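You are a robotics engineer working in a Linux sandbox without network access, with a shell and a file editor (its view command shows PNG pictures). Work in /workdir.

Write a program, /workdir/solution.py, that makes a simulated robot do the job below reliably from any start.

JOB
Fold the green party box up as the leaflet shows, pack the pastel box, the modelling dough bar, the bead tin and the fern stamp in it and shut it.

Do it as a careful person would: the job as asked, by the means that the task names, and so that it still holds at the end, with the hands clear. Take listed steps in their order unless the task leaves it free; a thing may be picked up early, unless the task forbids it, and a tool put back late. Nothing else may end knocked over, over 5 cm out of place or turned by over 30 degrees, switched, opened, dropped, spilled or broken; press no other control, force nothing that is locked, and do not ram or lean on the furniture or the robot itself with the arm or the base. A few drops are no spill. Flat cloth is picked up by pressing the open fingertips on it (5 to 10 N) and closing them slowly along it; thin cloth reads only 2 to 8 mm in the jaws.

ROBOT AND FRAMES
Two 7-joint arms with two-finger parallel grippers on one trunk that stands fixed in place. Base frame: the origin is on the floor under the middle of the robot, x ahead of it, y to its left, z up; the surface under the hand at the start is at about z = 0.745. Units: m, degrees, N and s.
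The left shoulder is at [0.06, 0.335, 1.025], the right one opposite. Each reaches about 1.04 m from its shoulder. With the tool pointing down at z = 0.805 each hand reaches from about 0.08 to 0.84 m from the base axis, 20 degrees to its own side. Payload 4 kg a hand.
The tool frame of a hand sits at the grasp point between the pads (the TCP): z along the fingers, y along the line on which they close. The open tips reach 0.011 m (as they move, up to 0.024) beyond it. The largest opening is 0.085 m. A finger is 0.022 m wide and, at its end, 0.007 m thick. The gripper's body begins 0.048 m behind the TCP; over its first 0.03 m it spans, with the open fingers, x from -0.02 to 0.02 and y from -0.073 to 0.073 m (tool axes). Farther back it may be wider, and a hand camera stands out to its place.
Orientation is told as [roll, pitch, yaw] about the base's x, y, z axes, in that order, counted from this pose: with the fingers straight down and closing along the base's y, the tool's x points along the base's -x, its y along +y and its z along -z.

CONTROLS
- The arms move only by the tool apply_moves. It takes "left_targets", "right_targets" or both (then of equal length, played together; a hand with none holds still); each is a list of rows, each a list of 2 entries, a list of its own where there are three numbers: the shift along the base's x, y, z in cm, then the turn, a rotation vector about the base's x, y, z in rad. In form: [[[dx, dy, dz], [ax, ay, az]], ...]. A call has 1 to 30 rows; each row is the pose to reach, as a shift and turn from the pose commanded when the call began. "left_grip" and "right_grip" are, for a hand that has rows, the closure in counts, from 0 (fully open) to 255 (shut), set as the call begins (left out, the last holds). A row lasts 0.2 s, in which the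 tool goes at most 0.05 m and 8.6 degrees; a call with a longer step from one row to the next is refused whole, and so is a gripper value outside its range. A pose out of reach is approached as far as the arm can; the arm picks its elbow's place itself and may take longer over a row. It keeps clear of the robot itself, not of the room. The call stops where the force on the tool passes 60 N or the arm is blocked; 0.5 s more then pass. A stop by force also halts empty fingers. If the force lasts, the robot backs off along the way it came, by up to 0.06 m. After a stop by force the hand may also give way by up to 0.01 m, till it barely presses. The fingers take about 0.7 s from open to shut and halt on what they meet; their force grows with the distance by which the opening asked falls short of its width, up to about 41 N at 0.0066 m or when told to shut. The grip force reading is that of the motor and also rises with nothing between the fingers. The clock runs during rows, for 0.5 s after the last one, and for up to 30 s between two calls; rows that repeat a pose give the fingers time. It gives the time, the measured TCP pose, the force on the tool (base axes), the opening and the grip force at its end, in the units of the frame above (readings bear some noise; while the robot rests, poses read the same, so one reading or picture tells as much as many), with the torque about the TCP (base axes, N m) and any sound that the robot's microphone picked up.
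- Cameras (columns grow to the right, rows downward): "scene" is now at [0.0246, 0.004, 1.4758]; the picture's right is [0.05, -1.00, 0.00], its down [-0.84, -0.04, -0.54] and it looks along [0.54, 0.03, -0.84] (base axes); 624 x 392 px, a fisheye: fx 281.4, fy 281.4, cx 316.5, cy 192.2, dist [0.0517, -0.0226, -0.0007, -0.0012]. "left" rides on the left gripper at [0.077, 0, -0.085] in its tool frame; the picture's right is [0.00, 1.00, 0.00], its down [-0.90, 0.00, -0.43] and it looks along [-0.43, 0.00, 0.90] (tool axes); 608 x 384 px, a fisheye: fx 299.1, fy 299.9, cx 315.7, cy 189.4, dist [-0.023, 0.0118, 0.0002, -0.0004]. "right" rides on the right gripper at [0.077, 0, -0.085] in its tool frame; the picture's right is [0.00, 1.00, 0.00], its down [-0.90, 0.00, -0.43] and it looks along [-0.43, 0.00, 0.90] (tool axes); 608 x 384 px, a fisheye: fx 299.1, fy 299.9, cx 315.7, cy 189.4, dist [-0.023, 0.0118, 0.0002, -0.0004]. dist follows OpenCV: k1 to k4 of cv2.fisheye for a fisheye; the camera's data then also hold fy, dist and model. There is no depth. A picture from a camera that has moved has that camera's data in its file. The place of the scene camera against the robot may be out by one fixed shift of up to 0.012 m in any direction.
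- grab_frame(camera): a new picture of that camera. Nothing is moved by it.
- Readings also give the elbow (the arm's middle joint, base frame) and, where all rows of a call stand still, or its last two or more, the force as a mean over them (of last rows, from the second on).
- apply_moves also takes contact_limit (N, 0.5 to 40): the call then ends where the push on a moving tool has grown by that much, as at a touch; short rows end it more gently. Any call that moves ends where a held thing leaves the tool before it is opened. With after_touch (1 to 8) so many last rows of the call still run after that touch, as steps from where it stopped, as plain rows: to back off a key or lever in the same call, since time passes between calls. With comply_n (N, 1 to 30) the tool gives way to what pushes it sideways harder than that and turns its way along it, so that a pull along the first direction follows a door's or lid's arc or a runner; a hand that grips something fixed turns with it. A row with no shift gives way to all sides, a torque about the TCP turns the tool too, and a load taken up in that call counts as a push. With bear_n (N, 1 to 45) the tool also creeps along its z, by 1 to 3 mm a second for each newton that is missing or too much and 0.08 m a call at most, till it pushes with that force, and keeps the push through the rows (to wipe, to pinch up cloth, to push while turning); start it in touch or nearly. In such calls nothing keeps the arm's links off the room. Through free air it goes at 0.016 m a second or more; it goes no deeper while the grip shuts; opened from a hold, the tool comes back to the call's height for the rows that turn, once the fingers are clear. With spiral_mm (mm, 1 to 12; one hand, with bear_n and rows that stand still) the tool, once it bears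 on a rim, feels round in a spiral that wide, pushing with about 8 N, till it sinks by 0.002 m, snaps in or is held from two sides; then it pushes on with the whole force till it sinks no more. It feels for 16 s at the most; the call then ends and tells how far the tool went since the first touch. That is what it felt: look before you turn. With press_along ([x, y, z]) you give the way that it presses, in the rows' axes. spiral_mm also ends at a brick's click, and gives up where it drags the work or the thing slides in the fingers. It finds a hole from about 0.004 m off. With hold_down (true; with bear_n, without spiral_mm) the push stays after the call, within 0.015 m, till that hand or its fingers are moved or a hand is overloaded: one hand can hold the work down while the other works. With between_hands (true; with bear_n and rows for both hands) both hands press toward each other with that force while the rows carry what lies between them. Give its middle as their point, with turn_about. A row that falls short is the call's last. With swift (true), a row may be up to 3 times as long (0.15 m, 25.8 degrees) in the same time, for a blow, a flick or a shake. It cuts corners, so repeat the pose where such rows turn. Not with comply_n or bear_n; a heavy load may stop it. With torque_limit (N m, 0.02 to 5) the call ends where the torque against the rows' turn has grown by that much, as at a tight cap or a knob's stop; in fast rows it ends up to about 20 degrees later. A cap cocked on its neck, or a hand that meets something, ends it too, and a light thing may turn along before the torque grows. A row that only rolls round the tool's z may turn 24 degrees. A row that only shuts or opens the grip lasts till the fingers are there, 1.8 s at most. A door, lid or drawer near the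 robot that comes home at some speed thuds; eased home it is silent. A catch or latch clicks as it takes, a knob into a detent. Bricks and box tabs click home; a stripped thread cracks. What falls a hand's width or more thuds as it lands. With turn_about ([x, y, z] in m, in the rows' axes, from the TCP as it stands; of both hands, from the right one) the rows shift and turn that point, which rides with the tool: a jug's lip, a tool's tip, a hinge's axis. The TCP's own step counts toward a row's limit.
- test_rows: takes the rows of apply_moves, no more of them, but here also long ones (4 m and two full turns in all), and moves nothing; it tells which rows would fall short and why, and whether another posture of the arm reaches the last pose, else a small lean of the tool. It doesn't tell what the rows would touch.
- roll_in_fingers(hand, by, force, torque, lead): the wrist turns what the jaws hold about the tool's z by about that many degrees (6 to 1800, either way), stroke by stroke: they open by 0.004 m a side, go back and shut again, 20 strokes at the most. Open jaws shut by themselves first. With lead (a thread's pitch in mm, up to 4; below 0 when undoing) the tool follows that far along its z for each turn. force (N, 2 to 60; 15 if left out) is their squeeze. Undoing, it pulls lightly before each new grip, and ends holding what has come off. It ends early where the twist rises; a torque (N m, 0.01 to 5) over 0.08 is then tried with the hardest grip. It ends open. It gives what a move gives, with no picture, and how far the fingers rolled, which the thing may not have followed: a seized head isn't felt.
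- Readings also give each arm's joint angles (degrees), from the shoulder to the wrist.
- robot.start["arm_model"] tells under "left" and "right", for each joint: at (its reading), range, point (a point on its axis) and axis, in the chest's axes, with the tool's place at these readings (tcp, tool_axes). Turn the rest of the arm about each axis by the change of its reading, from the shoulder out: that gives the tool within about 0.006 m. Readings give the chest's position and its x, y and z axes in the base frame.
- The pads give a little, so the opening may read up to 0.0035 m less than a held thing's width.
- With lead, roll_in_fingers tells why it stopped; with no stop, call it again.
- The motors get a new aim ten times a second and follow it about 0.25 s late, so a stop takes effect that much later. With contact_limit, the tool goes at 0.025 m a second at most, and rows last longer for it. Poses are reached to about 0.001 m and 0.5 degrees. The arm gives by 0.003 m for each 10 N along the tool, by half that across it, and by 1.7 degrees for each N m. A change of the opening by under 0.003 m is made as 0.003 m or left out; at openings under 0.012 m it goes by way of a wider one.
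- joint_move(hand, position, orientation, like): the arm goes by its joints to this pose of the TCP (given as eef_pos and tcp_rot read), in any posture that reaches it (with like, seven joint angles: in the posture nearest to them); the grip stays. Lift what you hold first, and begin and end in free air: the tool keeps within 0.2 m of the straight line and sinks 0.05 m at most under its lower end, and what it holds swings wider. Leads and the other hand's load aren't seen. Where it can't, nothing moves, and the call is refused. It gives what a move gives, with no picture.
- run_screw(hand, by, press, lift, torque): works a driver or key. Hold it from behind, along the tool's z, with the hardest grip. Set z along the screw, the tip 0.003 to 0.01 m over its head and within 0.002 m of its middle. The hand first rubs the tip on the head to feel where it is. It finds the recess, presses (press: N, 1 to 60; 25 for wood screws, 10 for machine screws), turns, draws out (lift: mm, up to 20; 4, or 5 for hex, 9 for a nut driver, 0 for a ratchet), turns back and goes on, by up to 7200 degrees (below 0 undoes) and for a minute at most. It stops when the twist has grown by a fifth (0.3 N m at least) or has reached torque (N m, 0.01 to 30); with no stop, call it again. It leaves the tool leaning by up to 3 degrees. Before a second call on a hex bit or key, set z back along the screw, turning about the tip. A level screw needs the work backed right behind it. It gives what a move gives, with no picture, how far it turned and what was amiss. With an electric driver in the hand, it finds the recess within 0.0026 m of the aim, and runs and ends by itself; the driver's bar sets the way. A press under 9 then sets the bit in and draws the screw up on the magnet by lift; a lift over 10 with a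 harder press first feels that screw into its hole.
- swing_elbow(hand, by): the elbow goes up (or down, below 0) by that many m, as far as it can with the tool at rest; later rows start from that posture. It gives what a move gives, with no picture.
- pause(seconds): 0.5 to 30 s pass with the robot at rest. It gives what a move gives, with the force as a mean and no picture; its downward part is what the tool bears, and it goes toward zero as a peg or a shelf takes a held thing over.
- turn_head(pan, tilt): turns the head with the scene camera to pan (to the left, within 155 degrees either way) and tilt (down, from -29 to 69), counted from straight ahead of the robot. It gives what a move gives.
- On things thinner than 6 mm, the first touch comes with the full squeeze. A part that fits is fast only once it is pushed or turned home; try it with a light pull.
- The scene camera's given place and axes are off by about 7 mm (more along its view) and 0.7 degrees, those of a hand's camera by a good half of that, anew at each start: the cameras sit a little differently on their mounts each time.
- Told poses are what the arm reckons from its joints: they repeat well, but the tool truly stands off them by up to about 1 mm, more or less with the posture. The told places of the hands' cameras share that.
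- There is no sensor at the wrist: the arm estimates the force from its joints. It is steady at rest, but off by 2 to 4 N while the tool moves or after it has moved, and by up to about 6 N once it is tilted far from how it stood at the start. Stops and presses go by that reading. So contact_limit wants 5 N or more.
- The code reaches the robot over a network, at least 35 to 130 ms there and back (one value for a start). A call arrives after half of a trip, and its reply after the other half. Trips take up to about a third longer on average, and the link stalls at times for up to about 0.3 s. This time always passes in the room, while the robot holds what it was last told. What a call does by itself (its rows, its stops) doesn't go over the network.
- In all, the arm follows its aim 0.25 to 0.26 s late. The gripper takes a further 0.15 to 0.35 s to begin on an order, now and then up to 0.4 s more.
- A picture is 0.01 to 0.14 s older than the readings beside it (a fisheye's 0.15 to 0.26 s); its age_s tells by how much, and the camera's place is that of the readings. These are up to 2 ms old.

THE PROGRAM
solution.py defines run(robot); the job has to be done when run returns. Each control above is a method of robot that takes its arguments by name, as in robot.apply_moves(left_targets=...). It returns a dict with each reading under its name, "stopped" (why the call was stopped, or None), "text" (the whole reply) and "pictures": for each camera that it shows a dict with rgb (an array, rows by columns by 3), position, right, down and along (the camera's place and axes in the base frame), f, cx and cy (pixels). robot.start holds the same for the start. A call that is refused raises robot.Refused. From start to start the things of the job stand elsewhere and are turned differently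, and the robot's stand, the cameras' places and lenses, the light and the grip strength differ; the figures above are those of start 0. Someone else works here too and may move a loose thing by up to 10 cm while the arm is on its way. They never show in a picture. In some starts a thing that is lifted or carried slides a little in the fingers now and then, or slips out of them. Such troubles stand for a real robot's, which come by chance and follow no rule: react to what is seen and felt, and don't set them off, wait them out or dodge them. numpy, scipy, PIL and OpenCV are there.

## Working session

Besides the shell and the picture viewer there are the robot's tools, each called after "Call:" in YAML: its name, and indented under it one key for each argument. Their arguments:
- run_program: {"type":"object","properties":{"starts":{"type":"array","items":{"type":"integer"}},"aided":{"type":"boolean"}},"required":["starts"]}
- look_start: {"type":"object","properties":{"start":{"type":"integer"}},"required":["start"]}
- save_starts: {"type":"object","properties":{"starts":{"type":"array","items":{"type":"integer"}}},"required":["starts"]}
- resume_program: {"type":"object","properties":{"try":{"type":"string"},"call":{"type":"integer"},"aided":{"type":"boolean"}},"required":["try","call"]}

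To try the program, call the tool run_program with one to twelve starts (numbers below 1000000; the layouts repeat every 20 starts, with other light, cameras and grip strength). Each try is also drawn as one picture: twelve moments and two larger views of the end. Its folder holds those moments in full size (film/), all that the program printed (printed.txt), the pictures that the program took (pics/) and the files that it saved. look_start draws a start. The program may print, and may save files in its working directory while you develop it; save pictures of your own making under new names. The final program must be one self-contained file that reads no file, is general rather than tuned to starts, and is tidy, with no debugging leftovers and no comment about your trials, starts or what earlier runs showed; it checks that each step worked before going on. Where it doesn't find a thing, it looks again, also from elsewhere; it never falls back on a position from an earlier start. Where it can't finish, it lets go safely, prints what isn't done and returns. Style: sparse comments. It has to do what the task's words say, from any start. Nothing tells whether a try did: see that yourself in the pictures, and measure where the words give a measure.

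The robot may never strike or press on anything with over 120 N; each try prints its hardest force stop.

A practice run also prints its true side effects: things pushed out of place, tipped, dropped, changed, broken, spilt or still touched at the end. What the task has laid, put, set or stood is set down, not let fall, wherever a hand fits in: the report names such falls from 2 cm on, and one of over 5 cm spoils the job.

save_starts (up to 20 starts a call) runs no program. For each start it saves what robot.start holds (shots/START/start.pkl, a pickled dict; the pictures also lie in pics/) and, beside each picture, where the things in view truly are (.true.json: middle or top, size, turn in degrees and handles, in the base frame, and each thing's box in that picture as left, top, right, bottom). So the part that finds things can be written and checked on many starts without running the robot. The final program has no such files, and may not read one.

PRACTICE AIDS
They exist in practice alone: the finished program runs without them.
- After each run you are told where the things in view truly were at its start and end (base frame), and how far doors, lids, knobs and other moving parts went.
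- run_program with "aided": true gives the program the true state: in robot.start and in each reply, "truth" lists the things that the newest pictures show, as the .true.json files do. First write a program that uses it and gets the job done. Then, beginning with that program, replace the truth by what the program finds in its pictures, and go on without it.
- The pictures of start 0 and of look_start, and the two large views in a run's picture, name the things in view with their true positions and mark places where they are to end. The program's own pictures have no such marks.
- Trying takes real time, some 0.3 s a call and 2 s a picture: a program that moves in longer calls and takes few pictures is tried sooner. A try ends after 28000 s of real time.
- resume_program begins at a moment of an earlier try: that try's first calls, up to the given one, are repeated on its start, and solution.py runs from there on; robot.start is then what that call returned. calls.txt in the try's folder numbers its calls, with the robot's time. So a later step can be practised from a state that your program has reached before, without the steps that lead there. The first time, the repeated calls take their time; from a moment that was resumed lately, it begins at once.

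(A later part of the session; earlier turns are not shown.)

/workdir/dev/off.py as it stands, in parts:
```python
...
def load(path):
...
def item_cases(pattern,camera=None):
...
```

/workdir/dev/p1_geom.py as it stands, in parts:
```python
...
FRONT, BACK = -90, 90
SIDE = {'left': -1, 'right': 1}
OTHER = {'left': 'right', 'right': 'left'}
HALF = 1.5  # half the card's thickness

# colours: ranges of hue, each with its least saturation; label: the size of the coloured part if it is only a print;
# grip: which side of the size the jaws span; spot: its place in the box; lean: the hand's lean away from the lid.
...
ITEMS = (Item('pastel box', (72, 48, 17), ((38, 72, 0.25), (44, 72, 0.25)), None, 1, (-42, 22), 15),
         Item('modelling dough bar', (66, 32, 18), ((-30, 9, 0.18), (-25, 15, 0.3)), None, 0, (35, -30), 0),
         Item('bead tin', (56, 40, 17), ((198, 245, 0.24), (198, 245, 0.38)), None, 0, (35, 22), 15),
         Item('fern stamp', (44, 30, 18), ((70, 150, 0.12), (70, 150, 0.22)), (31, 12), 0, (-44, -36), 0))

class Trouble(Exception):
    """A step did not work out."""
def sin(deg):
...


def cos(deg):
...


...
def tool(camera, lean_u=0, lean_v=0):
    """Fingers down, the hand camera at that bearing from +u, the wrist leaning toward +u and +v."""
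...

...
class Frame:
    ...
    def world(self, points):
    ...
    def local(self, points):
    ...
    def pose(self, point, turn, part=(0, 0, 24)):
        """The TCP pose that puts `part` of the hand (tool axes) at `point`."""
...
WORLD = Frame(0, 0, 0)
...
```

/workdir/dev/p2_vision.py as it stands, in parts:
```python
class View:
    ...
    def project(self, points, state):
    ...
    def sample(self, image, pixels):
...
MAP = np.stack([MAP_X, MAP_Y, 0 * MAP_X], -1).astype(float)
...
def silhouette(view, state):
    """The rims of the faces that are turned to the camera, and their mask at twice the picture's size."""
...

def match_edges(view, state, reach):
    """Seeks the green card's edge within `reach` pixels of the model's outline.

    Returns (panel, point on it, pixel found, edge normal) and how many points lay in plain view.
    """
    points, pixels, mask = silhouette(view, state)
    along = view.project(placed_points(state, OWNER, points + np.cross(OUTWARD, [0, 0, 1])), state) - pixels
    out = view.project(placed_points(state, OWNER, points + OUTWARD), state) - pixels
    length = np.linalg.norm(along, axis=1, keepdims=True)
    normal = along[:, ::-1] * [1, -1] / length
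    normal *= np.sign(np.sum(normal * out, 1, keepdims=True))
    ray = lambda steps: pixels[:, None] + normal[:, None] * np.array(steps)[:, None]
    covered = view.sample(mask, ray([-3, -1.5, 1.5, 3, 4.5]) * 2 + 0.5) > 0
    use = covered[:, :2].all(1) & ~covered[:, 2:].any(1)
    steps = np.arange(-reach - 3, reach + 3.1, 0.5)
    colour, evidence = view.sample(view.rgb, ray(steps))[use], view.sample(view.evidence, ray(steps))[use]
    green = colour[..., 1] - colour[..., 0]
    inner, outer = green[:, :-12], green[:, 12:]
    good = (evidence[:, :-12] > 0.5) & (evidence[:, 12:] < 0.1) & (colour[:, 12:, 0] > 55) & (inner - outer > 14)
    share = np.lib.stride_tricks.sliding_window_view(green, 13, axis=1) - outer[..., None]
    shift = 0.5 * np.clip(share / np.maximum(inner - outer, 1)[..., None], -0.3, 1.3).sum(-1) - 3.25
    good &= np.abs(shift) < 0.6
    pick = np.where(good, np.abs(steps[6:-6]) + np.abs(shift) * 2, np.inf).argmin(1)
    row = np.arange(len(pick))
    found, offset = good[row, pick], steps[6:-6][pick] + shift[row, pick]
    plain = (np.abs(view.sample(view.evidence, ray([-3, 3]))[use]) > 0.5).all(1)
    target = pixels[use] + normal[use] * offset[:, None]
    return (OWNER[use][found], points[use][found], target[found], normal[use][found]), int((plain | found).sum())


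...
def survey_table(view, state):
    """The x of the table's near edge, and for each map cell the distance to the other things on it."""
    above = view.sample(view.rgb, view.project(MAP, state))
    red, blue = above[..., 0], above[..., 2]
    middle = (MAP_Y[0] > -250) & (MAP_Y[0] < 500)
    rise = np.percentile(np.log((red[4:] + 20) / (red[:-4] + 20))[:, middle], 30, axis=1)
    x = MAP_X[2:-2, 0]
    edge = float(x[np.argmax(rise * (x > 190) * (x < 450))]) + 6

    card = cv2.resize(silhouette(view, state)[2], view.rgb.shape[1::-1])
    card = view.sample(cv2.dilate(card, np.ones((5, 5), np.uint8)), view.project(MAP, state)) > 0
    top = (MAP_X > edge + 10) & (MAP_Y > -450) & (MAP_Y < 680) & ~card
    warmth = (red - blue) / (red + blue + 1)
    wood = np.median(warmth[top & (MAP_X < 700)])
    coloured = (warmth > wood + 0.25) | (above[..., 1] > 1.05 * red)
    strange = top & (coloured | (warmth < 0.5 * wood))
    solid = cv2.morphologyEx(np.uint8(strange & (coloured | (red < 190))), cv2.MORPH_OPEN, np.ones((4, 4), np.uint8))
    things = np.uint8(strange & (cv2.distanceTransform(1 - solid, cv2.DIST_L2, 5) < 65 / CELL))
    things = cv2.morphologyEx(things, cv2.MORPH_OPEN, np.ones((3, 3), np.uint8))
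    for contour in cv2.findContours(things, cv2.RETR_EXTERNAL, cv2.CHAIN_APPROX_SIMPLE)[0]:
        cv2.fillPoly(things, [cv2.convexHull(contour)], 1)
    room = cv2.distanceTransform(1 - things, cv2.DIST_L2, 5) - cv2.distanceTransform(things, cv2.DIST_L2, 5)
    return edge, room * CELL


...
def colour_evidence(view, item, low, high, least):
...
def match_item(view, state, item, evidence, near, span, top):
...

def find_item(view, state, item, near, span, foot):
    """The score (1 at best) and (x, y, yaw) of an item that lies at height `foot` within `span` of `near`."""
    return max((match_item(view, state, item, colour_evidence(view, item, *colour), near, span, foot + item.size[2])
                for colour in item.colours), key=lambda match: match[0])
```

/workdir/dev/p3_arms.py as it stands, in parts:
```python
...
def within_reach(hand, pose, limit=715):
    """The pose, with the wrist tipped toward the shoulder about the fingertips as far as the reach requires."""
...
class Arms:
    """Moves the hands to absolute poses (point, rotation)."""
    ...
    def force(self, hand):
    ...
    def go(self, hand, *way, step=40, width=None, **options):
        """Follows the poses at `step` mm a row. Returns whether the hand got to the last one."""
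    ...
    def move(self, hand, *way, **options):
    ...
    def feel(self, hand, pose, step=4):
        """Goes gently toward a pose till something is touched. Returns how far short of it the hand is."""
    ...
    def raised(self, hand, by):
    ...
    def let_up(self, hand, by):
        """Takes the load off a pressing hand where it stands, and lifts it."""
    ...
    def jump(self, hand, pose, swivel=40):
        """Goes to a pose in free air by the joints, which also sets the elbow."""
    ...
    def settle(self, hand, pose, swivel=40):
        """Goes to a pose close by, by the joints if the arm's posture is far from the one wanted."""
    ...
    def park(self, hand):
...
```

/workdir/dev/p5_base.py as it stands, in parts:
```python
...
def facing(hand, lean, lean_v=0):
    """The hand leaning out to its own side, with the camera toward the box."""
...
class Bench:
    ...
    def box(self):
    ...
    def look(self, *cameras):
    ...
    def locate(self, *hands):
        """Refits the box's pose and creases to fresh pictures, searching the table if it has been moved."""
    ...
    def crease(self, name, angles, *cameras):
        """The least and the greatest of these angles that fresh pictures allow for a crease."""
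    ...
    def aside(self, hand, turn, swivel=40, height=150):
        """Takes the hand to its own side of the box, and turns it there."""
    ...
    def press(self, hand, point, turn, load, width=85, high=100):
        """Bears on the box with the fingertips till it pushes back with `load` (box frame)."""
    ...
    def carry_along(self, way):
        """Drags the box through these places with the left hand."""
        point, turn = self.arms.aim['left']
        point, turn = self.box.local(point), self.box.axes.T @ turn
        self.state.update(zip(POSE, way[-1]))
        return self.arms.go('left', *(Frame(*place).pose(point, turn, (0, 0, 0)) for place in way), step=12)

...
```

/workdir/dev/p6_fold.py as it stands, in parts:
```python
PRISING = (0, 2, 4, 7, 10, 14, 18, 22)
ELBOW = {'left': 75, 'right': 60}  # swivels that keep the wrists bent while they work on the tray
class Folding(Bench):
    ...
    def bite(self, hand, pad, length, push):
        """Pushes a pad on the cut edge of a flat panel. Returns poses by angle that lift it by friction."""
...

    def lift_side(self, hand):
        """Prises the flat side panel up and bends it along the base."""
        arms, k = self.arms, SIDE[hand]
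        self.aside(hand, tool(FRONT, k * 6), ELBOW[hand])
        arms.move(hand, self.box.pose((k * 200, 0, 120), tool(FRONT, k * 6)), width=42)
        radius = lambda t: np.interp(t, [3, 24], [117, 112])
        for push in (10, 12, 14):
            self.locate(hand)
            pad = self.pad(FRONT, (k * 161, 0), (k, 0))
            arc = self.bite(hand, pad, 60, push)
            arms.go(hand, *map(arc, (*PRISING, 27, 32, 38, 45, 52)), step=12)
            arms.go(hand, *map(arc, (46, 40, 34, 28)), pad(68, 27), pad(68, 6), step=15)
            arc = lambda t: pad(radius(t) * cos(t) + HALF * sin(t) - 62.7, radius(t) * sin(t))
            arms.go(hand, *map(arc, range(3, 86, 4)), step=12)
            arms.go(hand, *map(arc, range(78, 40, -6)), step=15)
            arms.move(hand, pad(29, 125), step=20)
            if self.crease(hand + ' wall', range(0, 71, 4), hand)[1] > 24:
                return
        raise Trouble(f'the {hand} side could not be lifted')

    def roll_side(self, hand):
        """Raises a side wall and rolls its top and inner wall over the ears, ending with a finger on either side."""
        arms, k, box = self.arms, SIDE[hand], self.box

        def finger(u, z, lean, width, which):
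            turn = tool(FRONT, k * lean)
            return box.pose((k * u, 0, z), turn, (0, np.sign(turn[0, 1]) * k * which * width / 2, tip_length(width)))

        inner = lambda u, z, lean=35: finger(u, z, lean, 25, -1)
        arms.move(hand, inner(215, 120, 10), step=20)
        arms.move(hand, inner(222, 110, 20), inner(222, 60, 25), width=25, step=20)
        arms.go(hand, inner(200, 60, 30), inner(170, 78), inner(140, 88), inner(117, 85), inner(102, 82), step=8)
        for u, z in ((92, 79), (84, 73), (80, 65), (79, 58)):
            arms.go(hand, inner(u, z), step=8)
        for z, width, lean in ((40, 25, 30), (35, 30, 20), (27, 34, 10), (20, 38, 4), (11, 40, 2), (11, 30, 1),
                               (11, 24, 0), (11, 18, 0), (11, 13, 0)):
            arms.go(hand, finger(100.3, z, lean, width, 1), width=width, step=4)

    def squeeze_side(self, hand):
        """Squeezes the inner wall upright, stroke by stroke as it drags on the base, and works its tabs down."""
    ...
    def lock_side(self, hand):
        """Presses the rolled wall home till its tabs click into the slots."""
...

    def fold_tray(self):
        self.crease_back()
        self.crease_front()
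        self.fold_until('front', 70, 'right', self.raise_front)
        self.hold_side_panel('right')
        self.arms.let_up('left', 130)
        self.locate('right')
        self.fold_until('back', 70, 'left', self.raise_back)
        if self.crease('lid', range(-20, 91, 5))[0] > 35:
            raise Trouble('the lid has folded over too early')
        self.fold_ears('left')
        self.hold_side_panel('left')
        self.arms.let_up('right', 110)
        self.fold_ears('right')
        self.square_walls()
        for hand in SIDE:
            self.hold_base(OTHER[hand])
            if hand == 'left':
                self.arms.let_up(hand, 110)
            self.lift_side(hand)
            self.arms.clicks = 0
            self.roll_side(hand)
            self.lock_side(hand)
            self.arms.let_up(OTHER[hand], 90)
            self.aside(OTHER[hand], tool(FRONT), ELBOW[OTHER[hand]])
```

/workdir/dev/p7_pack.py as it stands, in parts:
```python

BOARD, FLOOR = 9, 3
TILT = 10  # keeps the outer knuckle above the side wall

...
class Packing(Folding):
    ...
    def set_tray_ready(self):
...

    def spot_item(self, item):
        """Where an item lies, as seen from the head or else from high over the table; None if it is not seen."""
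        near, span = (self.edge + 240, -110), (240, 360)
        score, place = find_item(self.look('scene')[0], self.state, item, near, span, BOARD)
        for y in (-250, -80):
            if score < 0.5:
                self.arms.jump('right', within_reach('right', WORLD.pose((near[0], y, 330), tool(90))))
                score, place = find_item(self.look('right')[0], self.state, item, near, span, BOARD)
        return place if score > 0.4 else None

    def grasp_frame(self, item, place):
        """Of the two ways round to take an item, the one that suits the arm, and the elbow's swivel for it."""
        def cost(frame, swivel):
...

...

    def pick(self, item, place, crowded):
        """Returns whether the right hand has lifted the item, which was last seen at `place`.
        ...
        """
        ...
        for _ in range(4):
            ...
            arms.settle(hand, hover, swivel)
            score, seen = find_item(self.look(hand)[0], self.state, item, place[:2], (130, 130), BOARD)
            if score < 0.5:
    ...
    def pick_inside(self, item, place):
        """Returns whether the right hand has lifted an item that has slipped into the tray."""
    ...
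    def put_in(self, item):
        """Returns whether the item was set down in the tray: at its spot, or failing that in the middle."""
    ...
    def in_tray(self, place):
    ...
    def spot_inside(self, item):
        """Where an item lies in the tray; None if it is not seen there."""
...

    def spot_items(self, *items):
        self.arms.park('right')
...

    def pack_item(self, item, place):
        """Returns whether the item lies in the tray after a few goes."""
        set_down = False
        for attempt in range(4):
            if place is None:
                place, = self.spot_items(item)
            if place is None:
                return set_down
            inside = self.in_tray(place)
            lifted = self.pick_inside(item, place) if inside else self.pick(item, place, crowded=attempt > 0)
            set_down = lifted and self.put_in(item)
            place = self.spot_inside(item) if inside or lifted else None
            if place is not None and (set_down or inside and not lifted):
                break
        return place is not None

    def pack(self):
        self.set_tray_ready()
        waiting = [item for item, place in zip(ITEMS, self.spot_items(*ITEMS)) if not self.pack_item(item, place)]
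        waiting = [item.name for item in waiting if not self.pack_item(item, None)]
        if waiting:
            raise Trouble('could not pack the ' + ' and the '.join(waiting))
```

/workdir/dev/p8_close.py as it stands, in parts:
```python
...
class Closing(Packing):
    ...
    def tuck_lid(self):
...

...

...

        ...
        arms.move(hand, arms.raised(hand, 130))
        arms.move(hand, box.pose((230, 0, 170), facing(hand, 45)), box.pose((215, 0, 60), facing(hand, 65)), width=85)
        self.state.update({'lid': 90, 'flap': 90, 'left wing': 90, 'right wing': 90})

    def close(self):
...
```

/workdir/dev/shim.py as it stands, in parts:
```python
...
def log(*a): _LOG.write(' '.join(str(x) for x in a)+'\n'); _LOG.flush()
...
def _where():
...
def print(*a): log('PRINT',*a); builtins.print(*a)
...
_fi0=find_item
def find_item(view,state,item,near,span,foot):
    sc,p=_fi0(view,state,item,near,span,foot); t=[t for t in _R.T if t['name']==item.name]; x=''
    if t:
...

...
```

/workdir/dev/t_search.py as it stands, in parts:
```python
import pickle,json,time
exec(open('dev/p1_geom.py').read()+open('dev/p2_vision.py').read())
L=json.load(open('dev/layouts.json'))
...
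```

View /workdir/pics/a.png

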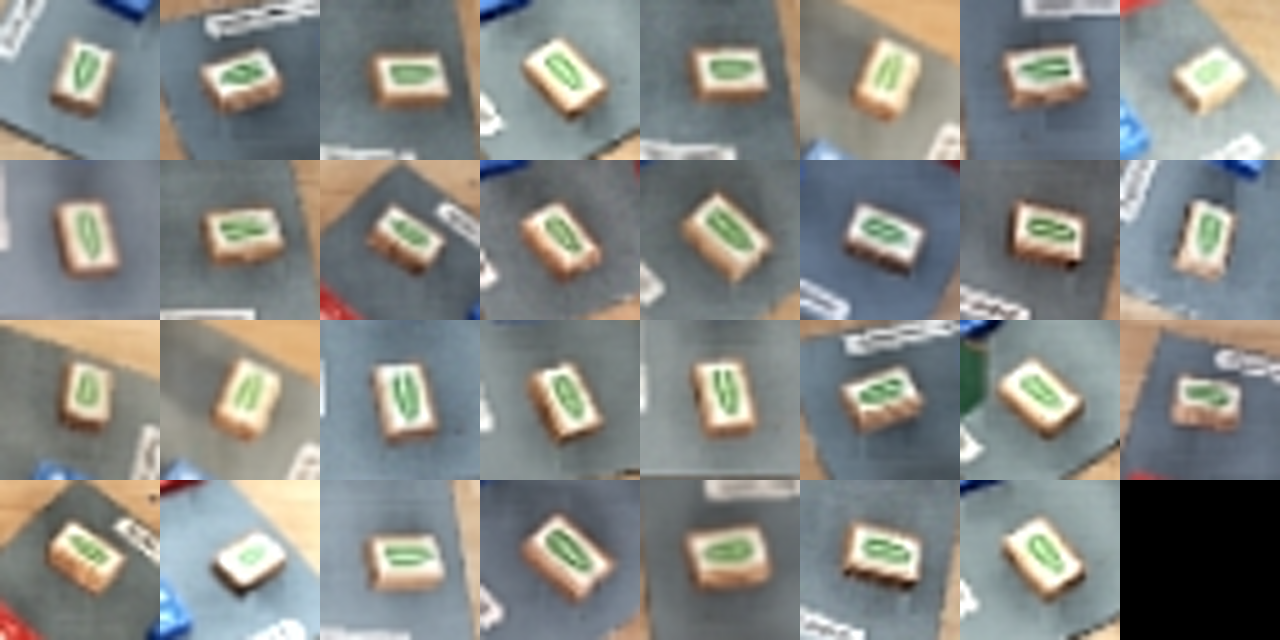

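```bash
cd /workdir && python3 - <<'P'
import re
s=open('dev/p2_vision.py').read()
s=s.replace('''def match_edges(view, state, reach):''','''def box_mask(view, state):
    mask = cv2.resize(silhouette(view, state)[2], view.rgb.shape[1::-1])
    return cv2.dilate(mask, np.ones((5, 5), np.uint8))


def match_edges(view, state, reach):''')
s=s.replace('''    card = cv2.resize(silhouette(view, state)[2], view.rgb.shape[1::-1])
    card = view.sample(cv2.dilate(card, np.ones((5, 5), np.uint8)), view.project(MAP, state)) > 0
''','''    card = view.sample(box_mask(view, state), view.project(MAP, state)) > 0
''')
s=s[:s.index('def find_item(')]+'''def find_item(view, state, item, near, span, foot=BOARD):
    """The score (1 at best) and (x, y, yaw) of an item within `span` of `near`; at another `foot`, in the box."""
    shown = 1 - box_mask(view, state) if foot == BOARD else 1
    return max((match_item(view, state, item, colour_evidence(view, item, *colour) * shown, near, span,
                           foot + item.size[2]) for colour in item.colours), key=lambda match: match[0])
'''
open('dev/p2_vision.py','w').write(s)
s=open('dev/p1_geom.py').read()
s=s.replace("HALF = 1.5  # half the card's thickness\n","HALF = 1.5  # half the card's thickness\nBOARD, FLOOR = 9, 3  # the heights at which the favours lie, first on their board and then in the box\n")
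open('dev/p1_geom.py','w').write(s)
s=open('dev/p7_pack.py').read()
s=s.replace("BOARD, FLOOR = 9, 3\n","")
open('dev/p7_pack.py','w').write(s)
P
cat > dev/t_stamp.py <<'E'
exec(open('/workdir/dev/off.py').read())
from multiprocessing import Pool
cv2.setNumThreads(1)
def job(case):
    d,n,item,f,st,edge,c,sc=case
    v=load(f); out=[]
    for col in item.colours+(((70,150,0.07),) if item.label else ()):
        it=item._replace(colours=(col,))
        v=load(f); a,p=find_item(v,st,it,c[:2],(10,10))
        q=v.project(c,st).astype(int); r=7 if item.label else 16; v.rgb[q[1]-r:q[1]+r,q[0]-r:q[0]+r]=(120,120,120)
        b,p=find_item(v,st,it,(edge+240,-110),(240,360)); out+=[a,b]
    return item.name,d[14:],out
seen=set(); cases=[]
for case in item_cases('06[2-8]_*','scene'):
    if (case[0],case[2].name) not in seen: seen.add((case[0],case[2].name)); cases.append(case)
R=Pool(8).map(job,cases)
np.set_printoptions(precision=2)
for it in ITEMS:
    A=np.array([r[2] for r in R if r[0]==it.name]); print(it.name,'true best: ',np.sort(A[:,0::2].max(1))[:6],'false best',np.sort(A[:,1::2].max(1))[-6:])
    print('  per colour true min',A[:,0::2].min(0),'false max',A[:,1::2].max(0))
print([r for r in R if 'start25' in r[1]])
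E
nproc; time python3 dev/t_stamp.py
```

```text
2
pastel box true best:  [0.55 0.6  0.6  0.61 0.62 0.62] false best [0.24 0.26 0.31 0.39 0.39 0.44]
  per colour true min [0.52 0.55] false max [0.44 0.21]
modelling dough bar true best:  [0.73 0.75 0.75 0.76 0.77 0.79] false best [0.12 0.14 0.19 0.33 0.39 0.5 ]
  per colour true min [0.6  0.58] false max [0.5  0.29]
bead tin true best:  [0.64 0.74 0.75 0.75 0.77 0.78] false best [0.01 0.02 0.02 0.03 0.08 0.61]
  per colour true min [0.32 0.21] false max [0.61 0.02]
fern stamp true best:  [0.68 0.73 0.74 0.78 0.79 0.79] false best [0.4  0.44 0.45 0.49 0.52 0.52]
  per colour true min [0.33 0.12 0.68] false max [0.5  0.5  0.52]
[('pastel box', '068_start25', [0.822160005569458, 0.25813013315200806, 0.8456417322158813, 0.03990898281335831]), ('modelling dough bar', '068_start25', [0.8386169075965881, 0.027338679879903793, 0.7952075004577637, 0.02733689174056053]), ('bead tin', '068_start25', [0.5177976489067078, 0.0, 0.7755860090255737, 0.0]), ('fern stamp', '068_start25', [0.33314353227615356, 0.39763545989990234, 0.2141321748495102, 0.39763545989990234, 0.6793410181999207, 0.39763545989990234])]
real	0m29.293s
user	0m56.813s
sys	0m1.092s
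```

```bash
cd /workdir && cat > dev/t_stamp2.py <<'E'
exec(open('/workdir/dev/off.py').read())
from multiprocessing import Pool
cv2.setNumThreads(1)
def job(case):
    d,n,item,f,st,edge,c,sc=case
    v=load(f); out=[]
    for s in (0.07,0.12,0.22):
        a,p=find_item(v,st,item._replace(colours=((70,150,s),)),c[:2]+5,(130,130)); out+=[a,np.linalg.norm(p[:2]-c[:2])]
    q=v.project(c,st).astype(int); r=45; v.rgb[max(q[1]-r,0):q[1]+r,q[0]-r:q[0]+r]=(120,120,120)
    out+=[find_item(v,st,item._replace(colours=((70,150,s),)),c[:2]+5,(130,130))[0] for s in (0.07,0.12,0.22)]
    return d[14:],out
cases=[c for c in item_cases('06[2-8]_*','right') if c[2].label and c[6][2]<19 and c[7]>0.5 and np.linalg.norm(c[6][:2]-[c[4]['x'],c[4]['y']])>150]
R=Pool(2).map(job,cases)
np.set_printoptions(precision=2)
A=np.array([r[1] for r in R]); print(len(A)); print(A.min(0)); print(np.median(A,0)); print(A.max(0))
E
python3 dev/t_stamp2.py
```

```text
32
[0.68 0.   0.68 0.   0.54 0.   0.23 0.23 0.23]
[0.86 1.41 0.87 1.41 0.74 1.41 0.39 0.39 0.39]
[0.98 3.54 0.97 2.69 0.84 3.54 0.44 0.43 0.43]
```

```bash
cd /workdir && python3 - <<'P'
def sub(f,a,b):
    s=open('dev/'+f).read(); assert s.count(a)==1,(f,a,s.count(a)); open('dev/'+f,'w').write(s.replace(a,b))
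sub('p1_geom.py',"((70, 150, 0.12), (70, 150, 0.22))","((70, 150, 0.07), (70, 150, 0.15))")
sub('p5_base.py',"for place in way), step=12)","for place in way), step=7)")
sub('p8_close.py',"""        arms.move(hand, box.pose((230, 0, 170), facing(hand, 45)), box.pose((215, 0, 60), facing(hand, 65)), width=85)
""","""        arms.go(hand, box.pose((230, 0, 170), facing(hand, 45)), box.pose((215, 0, 60), facing(hand, 65)), width=85)
""")
s=open('dev/p6_fold.py').read()
a=s.index('    def lift_side('); b=s.index('    def roll_side(')
s=s[:a]+'''    def lift_side(self, hand):
        """Prises the flat side panel up and bends it along the base."""
        arms, k, felt = self.arms, SIDE[hand], None
        self.aside(hand, tool(FRONT, k * 6), ELBOW[hand])
        arms.move(hand, self.box.pose((k * 200, 0, 120), tool(FRONT, k * 6)), width=42)
        for extra in (0, 2, 4):
            self.locate(hand)
            pad = self.pad(FRONT, (k * 161, 0), (k, 0))
            arc = self.bite(hand, pad, 60, 10 + extra)
            if felt is None:  # the touch tells better than the pictures where the edge is for this arm
                felt = np.clip((arms.pose(hand)[0] - pad(58.7, 0)[0]) @ self.box.axes[:, 0], -4, 4)
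            arms.go(hand, *map(arc, (*PRISING, 27, 32, 38, 45, 52)), step=12)
            self.state.update(zip('xy', self.box.world((felt, 0, 0))))
            pad = self.pad(FRONT, (k * 161, 0), (k, 0))
            arms.go(hand, *map(arc, (46, 40, 34, 28)), pad(68, 27), pad(68, 6), step=15)
            radius = lambda t: np.interp(t, [3, 24], [116.5, 111.5]) - extra
            arc = lambda t: pad(radius(t) * cos(t) + HALF * sin(t) - 62.7, radius(t) * sin(t))
            arms.go(hand, *map(arc, range(3, 86, 4)), step=12)
            arms.go(hand, *map(arc, range(78, 40, -6)), step=15)
            arms.move(hand, pad(29, 125), step=20)
            if np.mean(self.crease(hand + ' wall', range(0, 71, 4), hand)) > 25:
                return
        raise Trouble(f'the {hand} side could not be lifted')

'''+s[b:]
open('dev/p6_fold.py','w').write(s)

s=open('dev/p7_pack.py').read()
a=s.index('    def spot_item('); b=s.index('    def grasp_frame(')
s=s[:a]+'''    def spot_item(self, item, closely):
        """Where an item lies on the table, as seen from the head or else from the hand; None if it is not seen."""
        near, span = (self.edge + 240, -110), (240, 360)
        best = find_item(self.look('scene')[0], self.state, item, near, span)
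        if closely:
            best = min(best[0], 0.5), best[1]
        for y in (-250, -80):
            if best[0] < 0.55:
                self.arms.jump('right', within_reach('right', WORLD.pose((near[0], y, 330), tool(90))))
                best = max(best, find_item(self.look('right')[0], self.state, item, near, span), key=score_of)
        return best[1] if best[0] > 0.45 else None

    def spot_items(self, items, closely=False):
        self.arms.park('right')
        self.locate()
        places = [self.spot_item(item, closely) for item in items]
        self.arms.jump('right', self.box.pose((250, -20, 200), tool(FRONT - 30)))
        return places

    def pull_clear(self, item, place):
        """Where an item lies once there is room for the open hand between it and the tray."""
        arms, hand, turn = self.arms, 'right', facing('right', 22, -10)
        u, v, _ = self.box.local((*place[:2], 0))
        if not (100 < u < 180 and abs(v) < 50):
            return place
        arms.settle(hand, self.box.pose((200, v - 20, 150), turn))
        self.press(hand, (u + 4, v, item.size[2] + 3), turn, (0, 0, 10), width=0)
        shift = self.box.axes[:, 0] * (215 - u)
        arms.go(hand, (arms.aim[hand][0] + shift, arms.aim[hand][1]), step=8)
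        arms.let_up(hand, 100)
        return place + shift

'''+s[b:]
s=s.replace("place[:2], (130, 130), BOARD)","place[:2], (130, 130))")
a=s.index("    def spot_items(self, *items):"); 
s=s[:a]+'''    def pack_item(self, item, place):
        """Returns whether the item lies in the tray after a few goes."""
        lifted = False
        for attempt in range(5):
            if place is None:
                place, = self.spot_items([item], closely=attempt > 1)
            if place is None:
                return lifted
            inside = self.in_tray(place)
            if inside:
                lifted = self.pick_inside(item, place)
            else:
                lifted = self.pick(item, self.pull_clear(item, place), crowded=attempt > 0)
            set_down = lifted and self.put_in(item)
            place = self.spot_inside(item) if inside or lifted else None
            if place is not None and (set_down or not lifted):
                break
        return place is not None

    def pack(self):
        self.set_tray_ready()
        waiting = [item for item, place in zip(ITEMS, self.spot_items(ITEMS)) if not self.pack_item(item, place)]
        waiting = [item.name for item in waiting if not self.pack_item(item, None)]
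        if waiting:
            raise Trouble('could not pack the ' + ' and the '.join(waiting))
'''
open('dev/p7_pack.py','w').write(s)
sub('p2_vision.py',"for colour in item.colours), key=lambda match: match[0])","for colour in item.colours), key=score_of)")
sub('p2_vision.py',"def find_item(","def score_of(match):\n    return match[0]\n\n\ndef find_item(")
sub('shim.py',"def find_item(view,state,item,near,span,foot):","def find_item(view,state,item,near,span,foot=BOARD):")
P
sed -n '/def lock_side/,$p' dev/p6_fold.py | head -5; ./V 068_start29 386 412 | cut -c1-130
```

```text
    def lock_side(self, hand):
        """Presses the rolled wall home till its tabs click into the slots."""
        arms, box = self.arms, self.box
        at = lambda z: box.pose((SIDE[hand] * 94, 0, z), tool(FRONT))
        for _ in range(3):
387 ITEM pastel scene 0.68 [ 493. -161. 48.] true box[335. 57.8 17. ] tilt0 err(-2 5 3)
.389 ITEM dough scene 0.85 [ 428.5 -223.5 38. ] true box[397. -7.2 18. ] tilt0 err(-2 5 0)
.391 ITEM bead scene 0.88 [432. -91. 36.] true box[263. -2.2 17. ] tilt0 err(-0 4 -1)
.393 ITEM fern scene 0.90 [ 363. -152.5 46. ] true box[325. -71.2 18. ] tilt0 err(-1 4 -2)
396 pack_item>pick R (334 63 127) F(-0 -1 2) w68 d(0,-1,-0.4)
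399 ITEM pastel right 0.95 [ 489. -162.5 46. ] true box[335. 57.8 17. ] tilt0 err(-1 1 1)
400 pack_item>pick R (335 58 45) F(1 1 -1) w68 
401 . R (336 57 12) F(2 -0 3) w68 touch
402 . R (336 58 20) F(1 -0 -1) w68 
403 pack_item>pick>take>grip R (335 59 16) F(1 -1 2) w48 
404 pack_item>pick R (335 59 70) F(1 1 -1) w48 
405 pack_item>pick>to_gate R (250 -20 87) F(1 -0 -0) w48 
406 pack_item>put_in R (-29 2 83) F(1 -1 1) w48 
409 LOCATE right 0.94 [430.9 172. -89.9] d(0,-2,-0.5) sd [0.1 0.3 0.1] lid=0 |
409 ITEM pastel right 0.75 [430.6 196.9 174. ] true box[-29. 0.2 86. ] tilt0 err(4 -0 -5)
410 pack_item>put_in R (-29 3 80) F(0 -1 0) w48 d(0,-2,-0.5)
411 . R (-42 22 14) F(2 -1 3) w48 d(0,-2,-0.6)
412 pack_item>put_in>grip R (-40 22 13) F(1 -1 1) w56 
```

```bash
cd /workdir && python3 - <<'P'
def sub(f,a,b):
    s=open('dev/'+f).read(); assert s.count(a)==1,(f,a,s.count(a)); open('dev/'+f,'w').write(s.replace(a,b))
sub('p6_fold.py',"""                felt = np.clip((arms.pose(hand)[0] - pad(58.7, 0)[0]) @ self.box.axes[:, 0], -4, 4)
""","""                felt = (arms.pose(hand)[0] - pad(58.7, 0)[0]) @ self.box.axes[:, 0]
                felt *= abs(felt) < 5
""")
s=open('dev/p6_fold.py').read()
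a=s.index('    def lock_side('); b=s.index('    def fold_tray(')
s=s[:a]+'''    def lock_side(self, hand):
        """Presses the rolled wall home. Returns whether its tabs have clicked into the slots."""
        arms, box = self.arms, self.box
        at = lambda z: box.pose((SIDE[hand] * 94, 0, z), tool(FRONT))
        for _ in range(3):
            self.squeeze_side(hand)
            arms.move(hand, arms.raised(hand, 75), step=15)
            arms.move(hand, at(85), width=0)
            arms.move(hand, at(67))
            free = arms.force(hand)[2]
            for z in range(56, 46, -2):
                arms.go(hand, at(z), step=3)
                if arms.force(hand)[2] - free > 19:
                    break
            arms.let_up(hand, 20)
            if arms.clicks:
                return True
            arms.move(hand, at(85), width=40)
            if arms.feel(hand, at(11)) > 10:
                break
        arms.let_up(hand, 120)
        return False

    def fold_side(self, hand):
        for _ in range(2):
            self.lift_side(hand)
            self.arms.clicks = 0
            self.roll_side(hand)
            if self.lock_side(hand):
                self.state.update({f'{hand} {part}': 90 for part in ('wall', 'top', 'inner', 'front ear', 'back ear')})
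                return
        raise Trouble(f'the tabs of the {hand} wall did not click home')

'''+s[b:]
open('dev/p6_fold.py','w').write(s)
sub('p6_fold.py',"""            self.lift_side(hand)
            self.arms.clicks = 0
            self.roll_side(hand)
            self.lock_side(hand)
            self.arms.let_up(OTHER""","""            self.fold_side(hand)
            self.arms.let_up(OTHER""")
P
./V 068_start21 236 249 | cut -c1-140; ./V 068_start29 372 386 | cut -c1-140
cat > dev/x.py <<'E'
def STEP(self):
    self.fold_side('left')
E
./R 068_start21 243 dev/x.py
```

```text
236 hold_base>press R (37 0 14) F(0 -1 0) w0 d(3,0,-0.3) B=88
241 . R (38 1 6) F(2 -2 26) w0 
242 L (-196 -9 15) F(0 1 -1) w85 
.243 L (-195 -9 124) F(-0 0 -1) w85 
246 SETTLE ['lift_side'] L tip u -214..-203 v -41..-24 z 137..143 dq [ 3 23 -25 0 25 24 211]
247 lift_side L (-201 0 122) F(0 -1 -1) w42 d(3,1,-0.3)
372 set_tray_ready>carry_along L (-35 -62 36) F(1 -0 0) w3 d(-0,-1,-0.4) F=90
373 set_tray_ready>release_front L (-35 -62 36) F(-1 -1 2) w3 
374 set_tray_ready>release_front>grip L (-35 -62 36) F(0 -1 -0) w24 
375 set_tray_ready>release_front L (-72 -62 130) F(1 -2 1) w24 
380 LOCATE 0.97 [430.2 172.4 -90.1] d(0,-1,0.1) sd [0.5 0.5 0.3] lid=1 |
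 plan [430.2 172.4 -90.1] -> None edge 222.0 margins [ 36. 145.1 69.9]
385 LOCATE 0.96 [430.3 172. -90. ] d(0,-1,0.0) sd [0.5 0.5 0.3] lid=1 |
1532 solution.py
```

Call:
resume_program:
  try: "068_start21"
  call: 243
  aided: true

```text
start 21: the program ran to its end; ended at 524 s after 55 calls; force stops 0; side effects: party box is still touched; picture: runs/069_start21/film.png
truly, at the start (base frame, m): green party box middle [0.525, 0.122, 0.746], turned -31.0 degrees; pastel box middle [0.519, -0.328, 0.762], turned -174.0 degrees; green party box inside top [0.527, 0.125, 0.748], turned -31.0 degrees; modelling dough bar middle [0.43, -0.336, 0.763], turned 179.0 degrees; bead tin middle [0.517, -0.235, 0.762], turned 178.0 degrees; fern stamp middle [0.424, -0.24, 0.763], turned -171.0 degrees; green party box front wall middle [0.479, 0.044, 0.746], turned to 0.0 degrees (shut 90.0, open 0.0); green party box back wall middle [0.572, 0.2, 0.746], turned to -0.0 degrees (shut 90.0, open 0.0); green party box right outer wall middle [0.635, 0.056, 0.746], turned to 0.0 degrees (shut 90.0, open 0.0); green party box left outer wall middle [0.415, 0.188, 0.746], turned to 0.0 degrees (shut 90.0, open 0.0); green party box right front ear middle [0.584, -0.018, 0.746], turned to -0.0 degrees (shut 90.0, open 0.0); green party box right back ear middle [0.676, 0.136, 0.746], turned to 0.0 degrees (shut 90.0, open 0.0); green party box right wall top middle [0.663, 0.039, 0.746], turned to 0.0 degrees (shut 90.0, open 0.0); green party box left front ear middle [0.374, 0.108, 0.746], turned to -0.0 degrees (shut 90.0, open 0.0); green party box left back ear middle [0.466, 0.262, 0.746], turned to 0.0 degrees (shut 90.0, open 0.0); green party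 box left wall top middle [0.387, 0.204, 0.746], turned to 0.0 degrees (shut 90.0, open 0.0)
truly, at the end (base frame, m): green party box middle [0.485, 0.198, 0.746], turned -81.0 degrees; pastel box middle [0.519, -0.328, 0.762], turned -174.0 degrees; green party box inside top [0.489, 0.199, 0.748], turned -81.0 degrees; modelling dough bar middle [0.43, -0.336, 0.763], turned 179.0 degrees; bead tin middle [0.517, -0.235, 0.762], turned 178.0 degrees; fern stamp middle [0.424, -0.24, 0.763], turned -171.0 degrees; green party box left wall top middle [0.47, 0.292, 0.806], turned to 90.3 degrees (shut 90.0, open 0.0); green party box right front ear middle [0.466, 0.095, 0.776], turned to 82.2 degrees (shut 90.0, open 0.0); green party box left lid wing middle [0.532, 0.316, 0.867], turned to 0.3 degrees (shut 90.0, open 0.0); green party box right back ear middle [0.535, 0.107, 0.776], turned to 84.3 degrees (shut 90.0, open 0.0); green party box front wall middle [0.423, 0.188, 0.776], turned to 88.1 degrees (shut 90.0, open 0.0); green party box back wall middle [0.547, 0.208, 0.776], turned to 88.0 degrees (shut 90.0, open 0.0); green party box left inner wall middle [0.47, 0.288, 0.776], turned to 89.0 degrees (shut 90.0, open 0.0); green party box left outer wall middle [0.469, 0.295, 0.776], turned to 89.5 degrees (shut 90.0, open 0.0); green party box right outer wall middle [0.505, 0.071, 0.747], turned to 0.1 degrees (shut 90.0, open 0.0); green party box left back ear middle [0.505, 0.297, 0.776], turned to 89.5 degrees (shut 90.0, open 0.0)
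truly, parts that move: green party box front wall turns from 90 (shut) to 0 (open) degrees: 0 at the start, 0 to 155.1 on the way, 88.1 at the end; green party box back wall turns from 90 (shut) to 0 (open) degrees: -0 at the start, -0 to 148.3 on the way, 88 at the end; green party box right outer wall turns from 90 (shut) to 0 (open) degrees: 0 at the start, 0 to 0.6 on the way, 0.1 at the end; green party box left outer wall turns from 90 (shut) to 0 (open) degrees: 0 at the start, -0.1 to 90.5 on the way, 89.5 at the end; green party box right front ear turns from 90 (shut) to 0 (open) degrees: -0 at the start, -58.8 to 160.2 on the way, 82.2 at the end; green party box right back ear turns from 90 (shut) to 0 (open) degrees: 0 at the start, -28.7 to 163.3 on the way, 84.3 at the end; green party box right wall top turns from 90 (shut) to 0 (open) degrees: 0 at the start, -0.4 to 0 on the way, -0.3 at the end; green party box left front ear turns from 90 (shut) to 0 (open) degrees: -0 at the start, -59.5 to 160 on the way, 89.5 at the end
```

```bash
cd /workdir && cat > dev/drop_t.py <<'E'
def STEP(self):
    self.edge=EDGE
    go0=Arms.go
    def go(s,h,*way,**kw):
        it=self.carried
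        if it and 'put_in' in _where() and it.name.split()[-2] in DROPS:
            u=DROPS.pop(it.name.split()[-2]); p0,r0=s.aim[h]; p1=way[-1][0]
            u0,u1=self.box.local(p0)[0],self.box.local(p1)[0]; p=p0+(p1-p0)*min(1,(u-u0)/(u1-u0))
            go0(s,h,(p,r0)); w=it.size[it.grip]
            go0(s,h,(p,r0),(p,r0),width=w+10); go0(s,h,(p,r0),(p,r0),width=w-8); log('DROPPED',it.name,u)
        return go0(s,h,*way,**kw)
    Arms.go=go
    try:
        waiting = [item for item, place in zip(ITEMS, self.spot_items(ITEMS)) if not self.pack_item(item, place)]
        log('WAITING',waiting)
        waiting = [item.name for item in waiting if not self.pack_item(item, None)]
        log('WAITING',waiting)
        if CLOSE: self.close()
    except Trouble as t: print(t)
E
(echo "EDGE=222; CLOSE=True; DROPS={'pastel':-29,'dough':140,'bead':24,'fern':30}"; cat dev/drop_t.py) > dev/x.py; ./R 068_start29 385 dev/x.py
```

```text
1550 solution.py
```

Call:
resume_program:
  try: "068_start29"
  call: 385
  aided: true

```text
start 29: the program ran to its end; ended at 1093 s after 266 calls; force stops 0; side effects: favour pastels was dropped, not set down; favour beads was dropped, not set down; pastel box was let fall 7 cm into its place; bead tin was let fall 5 cm into its place; fern stamp was let fall 4 cm into its place; picture: runs/070_start29/film.png
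truly, at the start (base frame, m): green party box middle [0.412, 0.221, 0.746], turned -91.0 degrees; pastel box middle [0.488, -0.163, 0.762], turned -135.0 degrees; green party box inside top [0.416, 0.221, 0.748], turned -91.0 degrees; modelling dough bar middle [0.423, -0.225, 0.763], turned -142.0 degrees; bead tin middle [0.428, -0.091, 0.762], turned -143.0 degrees; fern stamp middle [0.359, -0.153, 0.763], turned -132.0 degrees; green party box back wall middle [0.503, 0.22, 0.746], turned to -0.0 degrees (shut 90.0, open 0.0); party favours board middle [0.42, -0.149, 0.749], turned -138.0 degrees; green party box lid middle [0.592, 0.219, 0.746], turned to 0.0 degrees (shut 90.0, open 0.0); green party box right back ear middle [0.5, 0.097, 0.746], turned to 0.0 degrees (shut 90.0, open 0.0); green party box left back ear middle [0.503, 0.342, 0.746], turned to 0.0 degrees (shut 90.0, open 0.0); green party box right lid wing middle [0.592, 0.11, 0.746], turned to 0.0 degrees (shut 90.0, open 0.0); green party box left lid wing middle [0.595, 0.327, 0.746], turned to 0.0 degrees (shut 90.0, open 0.0); green party box right outer wall middle [0.41, 0.093, 0.746], turned to 0.0 degrees (shut 90.0, open 0.0); green party box left outer wall middle [0.414, 0.349, 0.746], turned to 0.0 degrees (shut 90.0, open 0.0); green party box right wall top middle [0.41, 0.06, 0.746], turned to 0.0 degrees (shut 90.0, open 0.0)
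truly, at the end (base frame, m): green party box middle [0.438, 0.17, 0.746], turned -93.0 degrees; pastel box middle [0.462, 0.209, 0.756], turned 177.0 degrees; green party box inside top [0.442, 0.169, 0.748], turned -93.0 degrees; modelling dough bar middle [0.423, 0.139, 0.757], turned -93.0 degrees; bead tin middle [0.462, 0.134, 0.756], turned -95.0 degrees; fern stamp middle [0.388, 0.142, 0.763], turned -93.0 degrees; party favours board middle [0.425, -0.162, 0.749], turned -142.0 degrees; green party box left wall top middle [0.442, 0.265, 0.805], turned to 91.5 degrees (shut 90.0, open 0.0); green party box right wall top middle [0.433, 0.074, 0.806], turned to 88.0 degrees (shut 90.0, open 0.0); green party box right outer wall middle [0.433, 0.071, 0.776], turned to 89.5 degrees (shut 90.0, open 0.0); green party box right inner wall middle [0.433, 0.078, 0.777], turned to 91.3 degrees (shut 90.0, open 0.0); green party box left lid wing middle [0.441, 0.252, 0.782], turned to 103.2 degrees (shut 90.0, open 0.0); green party box right lid wing middle [0.433, 0.086, 0.782], turned to 98.3 degrees (shut 90.0, open 0.0); green party box left outer wall middle [0.442, 0.268, 0.776], turned to 89.5 degrees (shut 90.0, open 0.0); green party box left inner wall middle [0.442, 0.261, 0.776], turned to 87.8 degrees (shut 90.0, open 0.0); green party box lid middle [0.438, 0.17, 0.803], turned to 91.0 degrees (shut 90.0, open 0.0)
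truly, parts that move: green party box back wall turns from 90 (shut) to 0 (open) degrees: -0 at the start, -0 to 148.7 on the way, 91.2 at the end; green party box lid turns from 90 (shut) to 0 (open) degrees: 0 at the start, -4.2 to 91 on the way, 91 at the end; green party box right back ear turns from 90 (shut) to 0 (open) degrees: 0 at the start, -30.5 to 161.1 on the way, 89.5 at the end; green party box left back ear turns from 90 (shut) to 0 (open) degrees: 0 at the start, -14.1 to 163.1 on the way, 89.5 at the end; green party box right lid wing turns from 90 (shut) to 0 (open) degrees: 0 at the start, 0 to 172 on the way, 98.3 at the end; green party box left lid wing turns from 90 (shut) to 0 (open) degrees: 0 at the start, 0 to 172 on the way, 103.2 at the end; green party box right outer wall turns from 90 (shut) to 0 (open) degrees: 0 at the start, -0.1 to 90.4 on the way, 89.5 at the end; green party box left outer wall turns from 90 (shut) to 0 (open) degrees: 0 at the start, -0.1 to 90.5 on the way, 89.5 at the end
```

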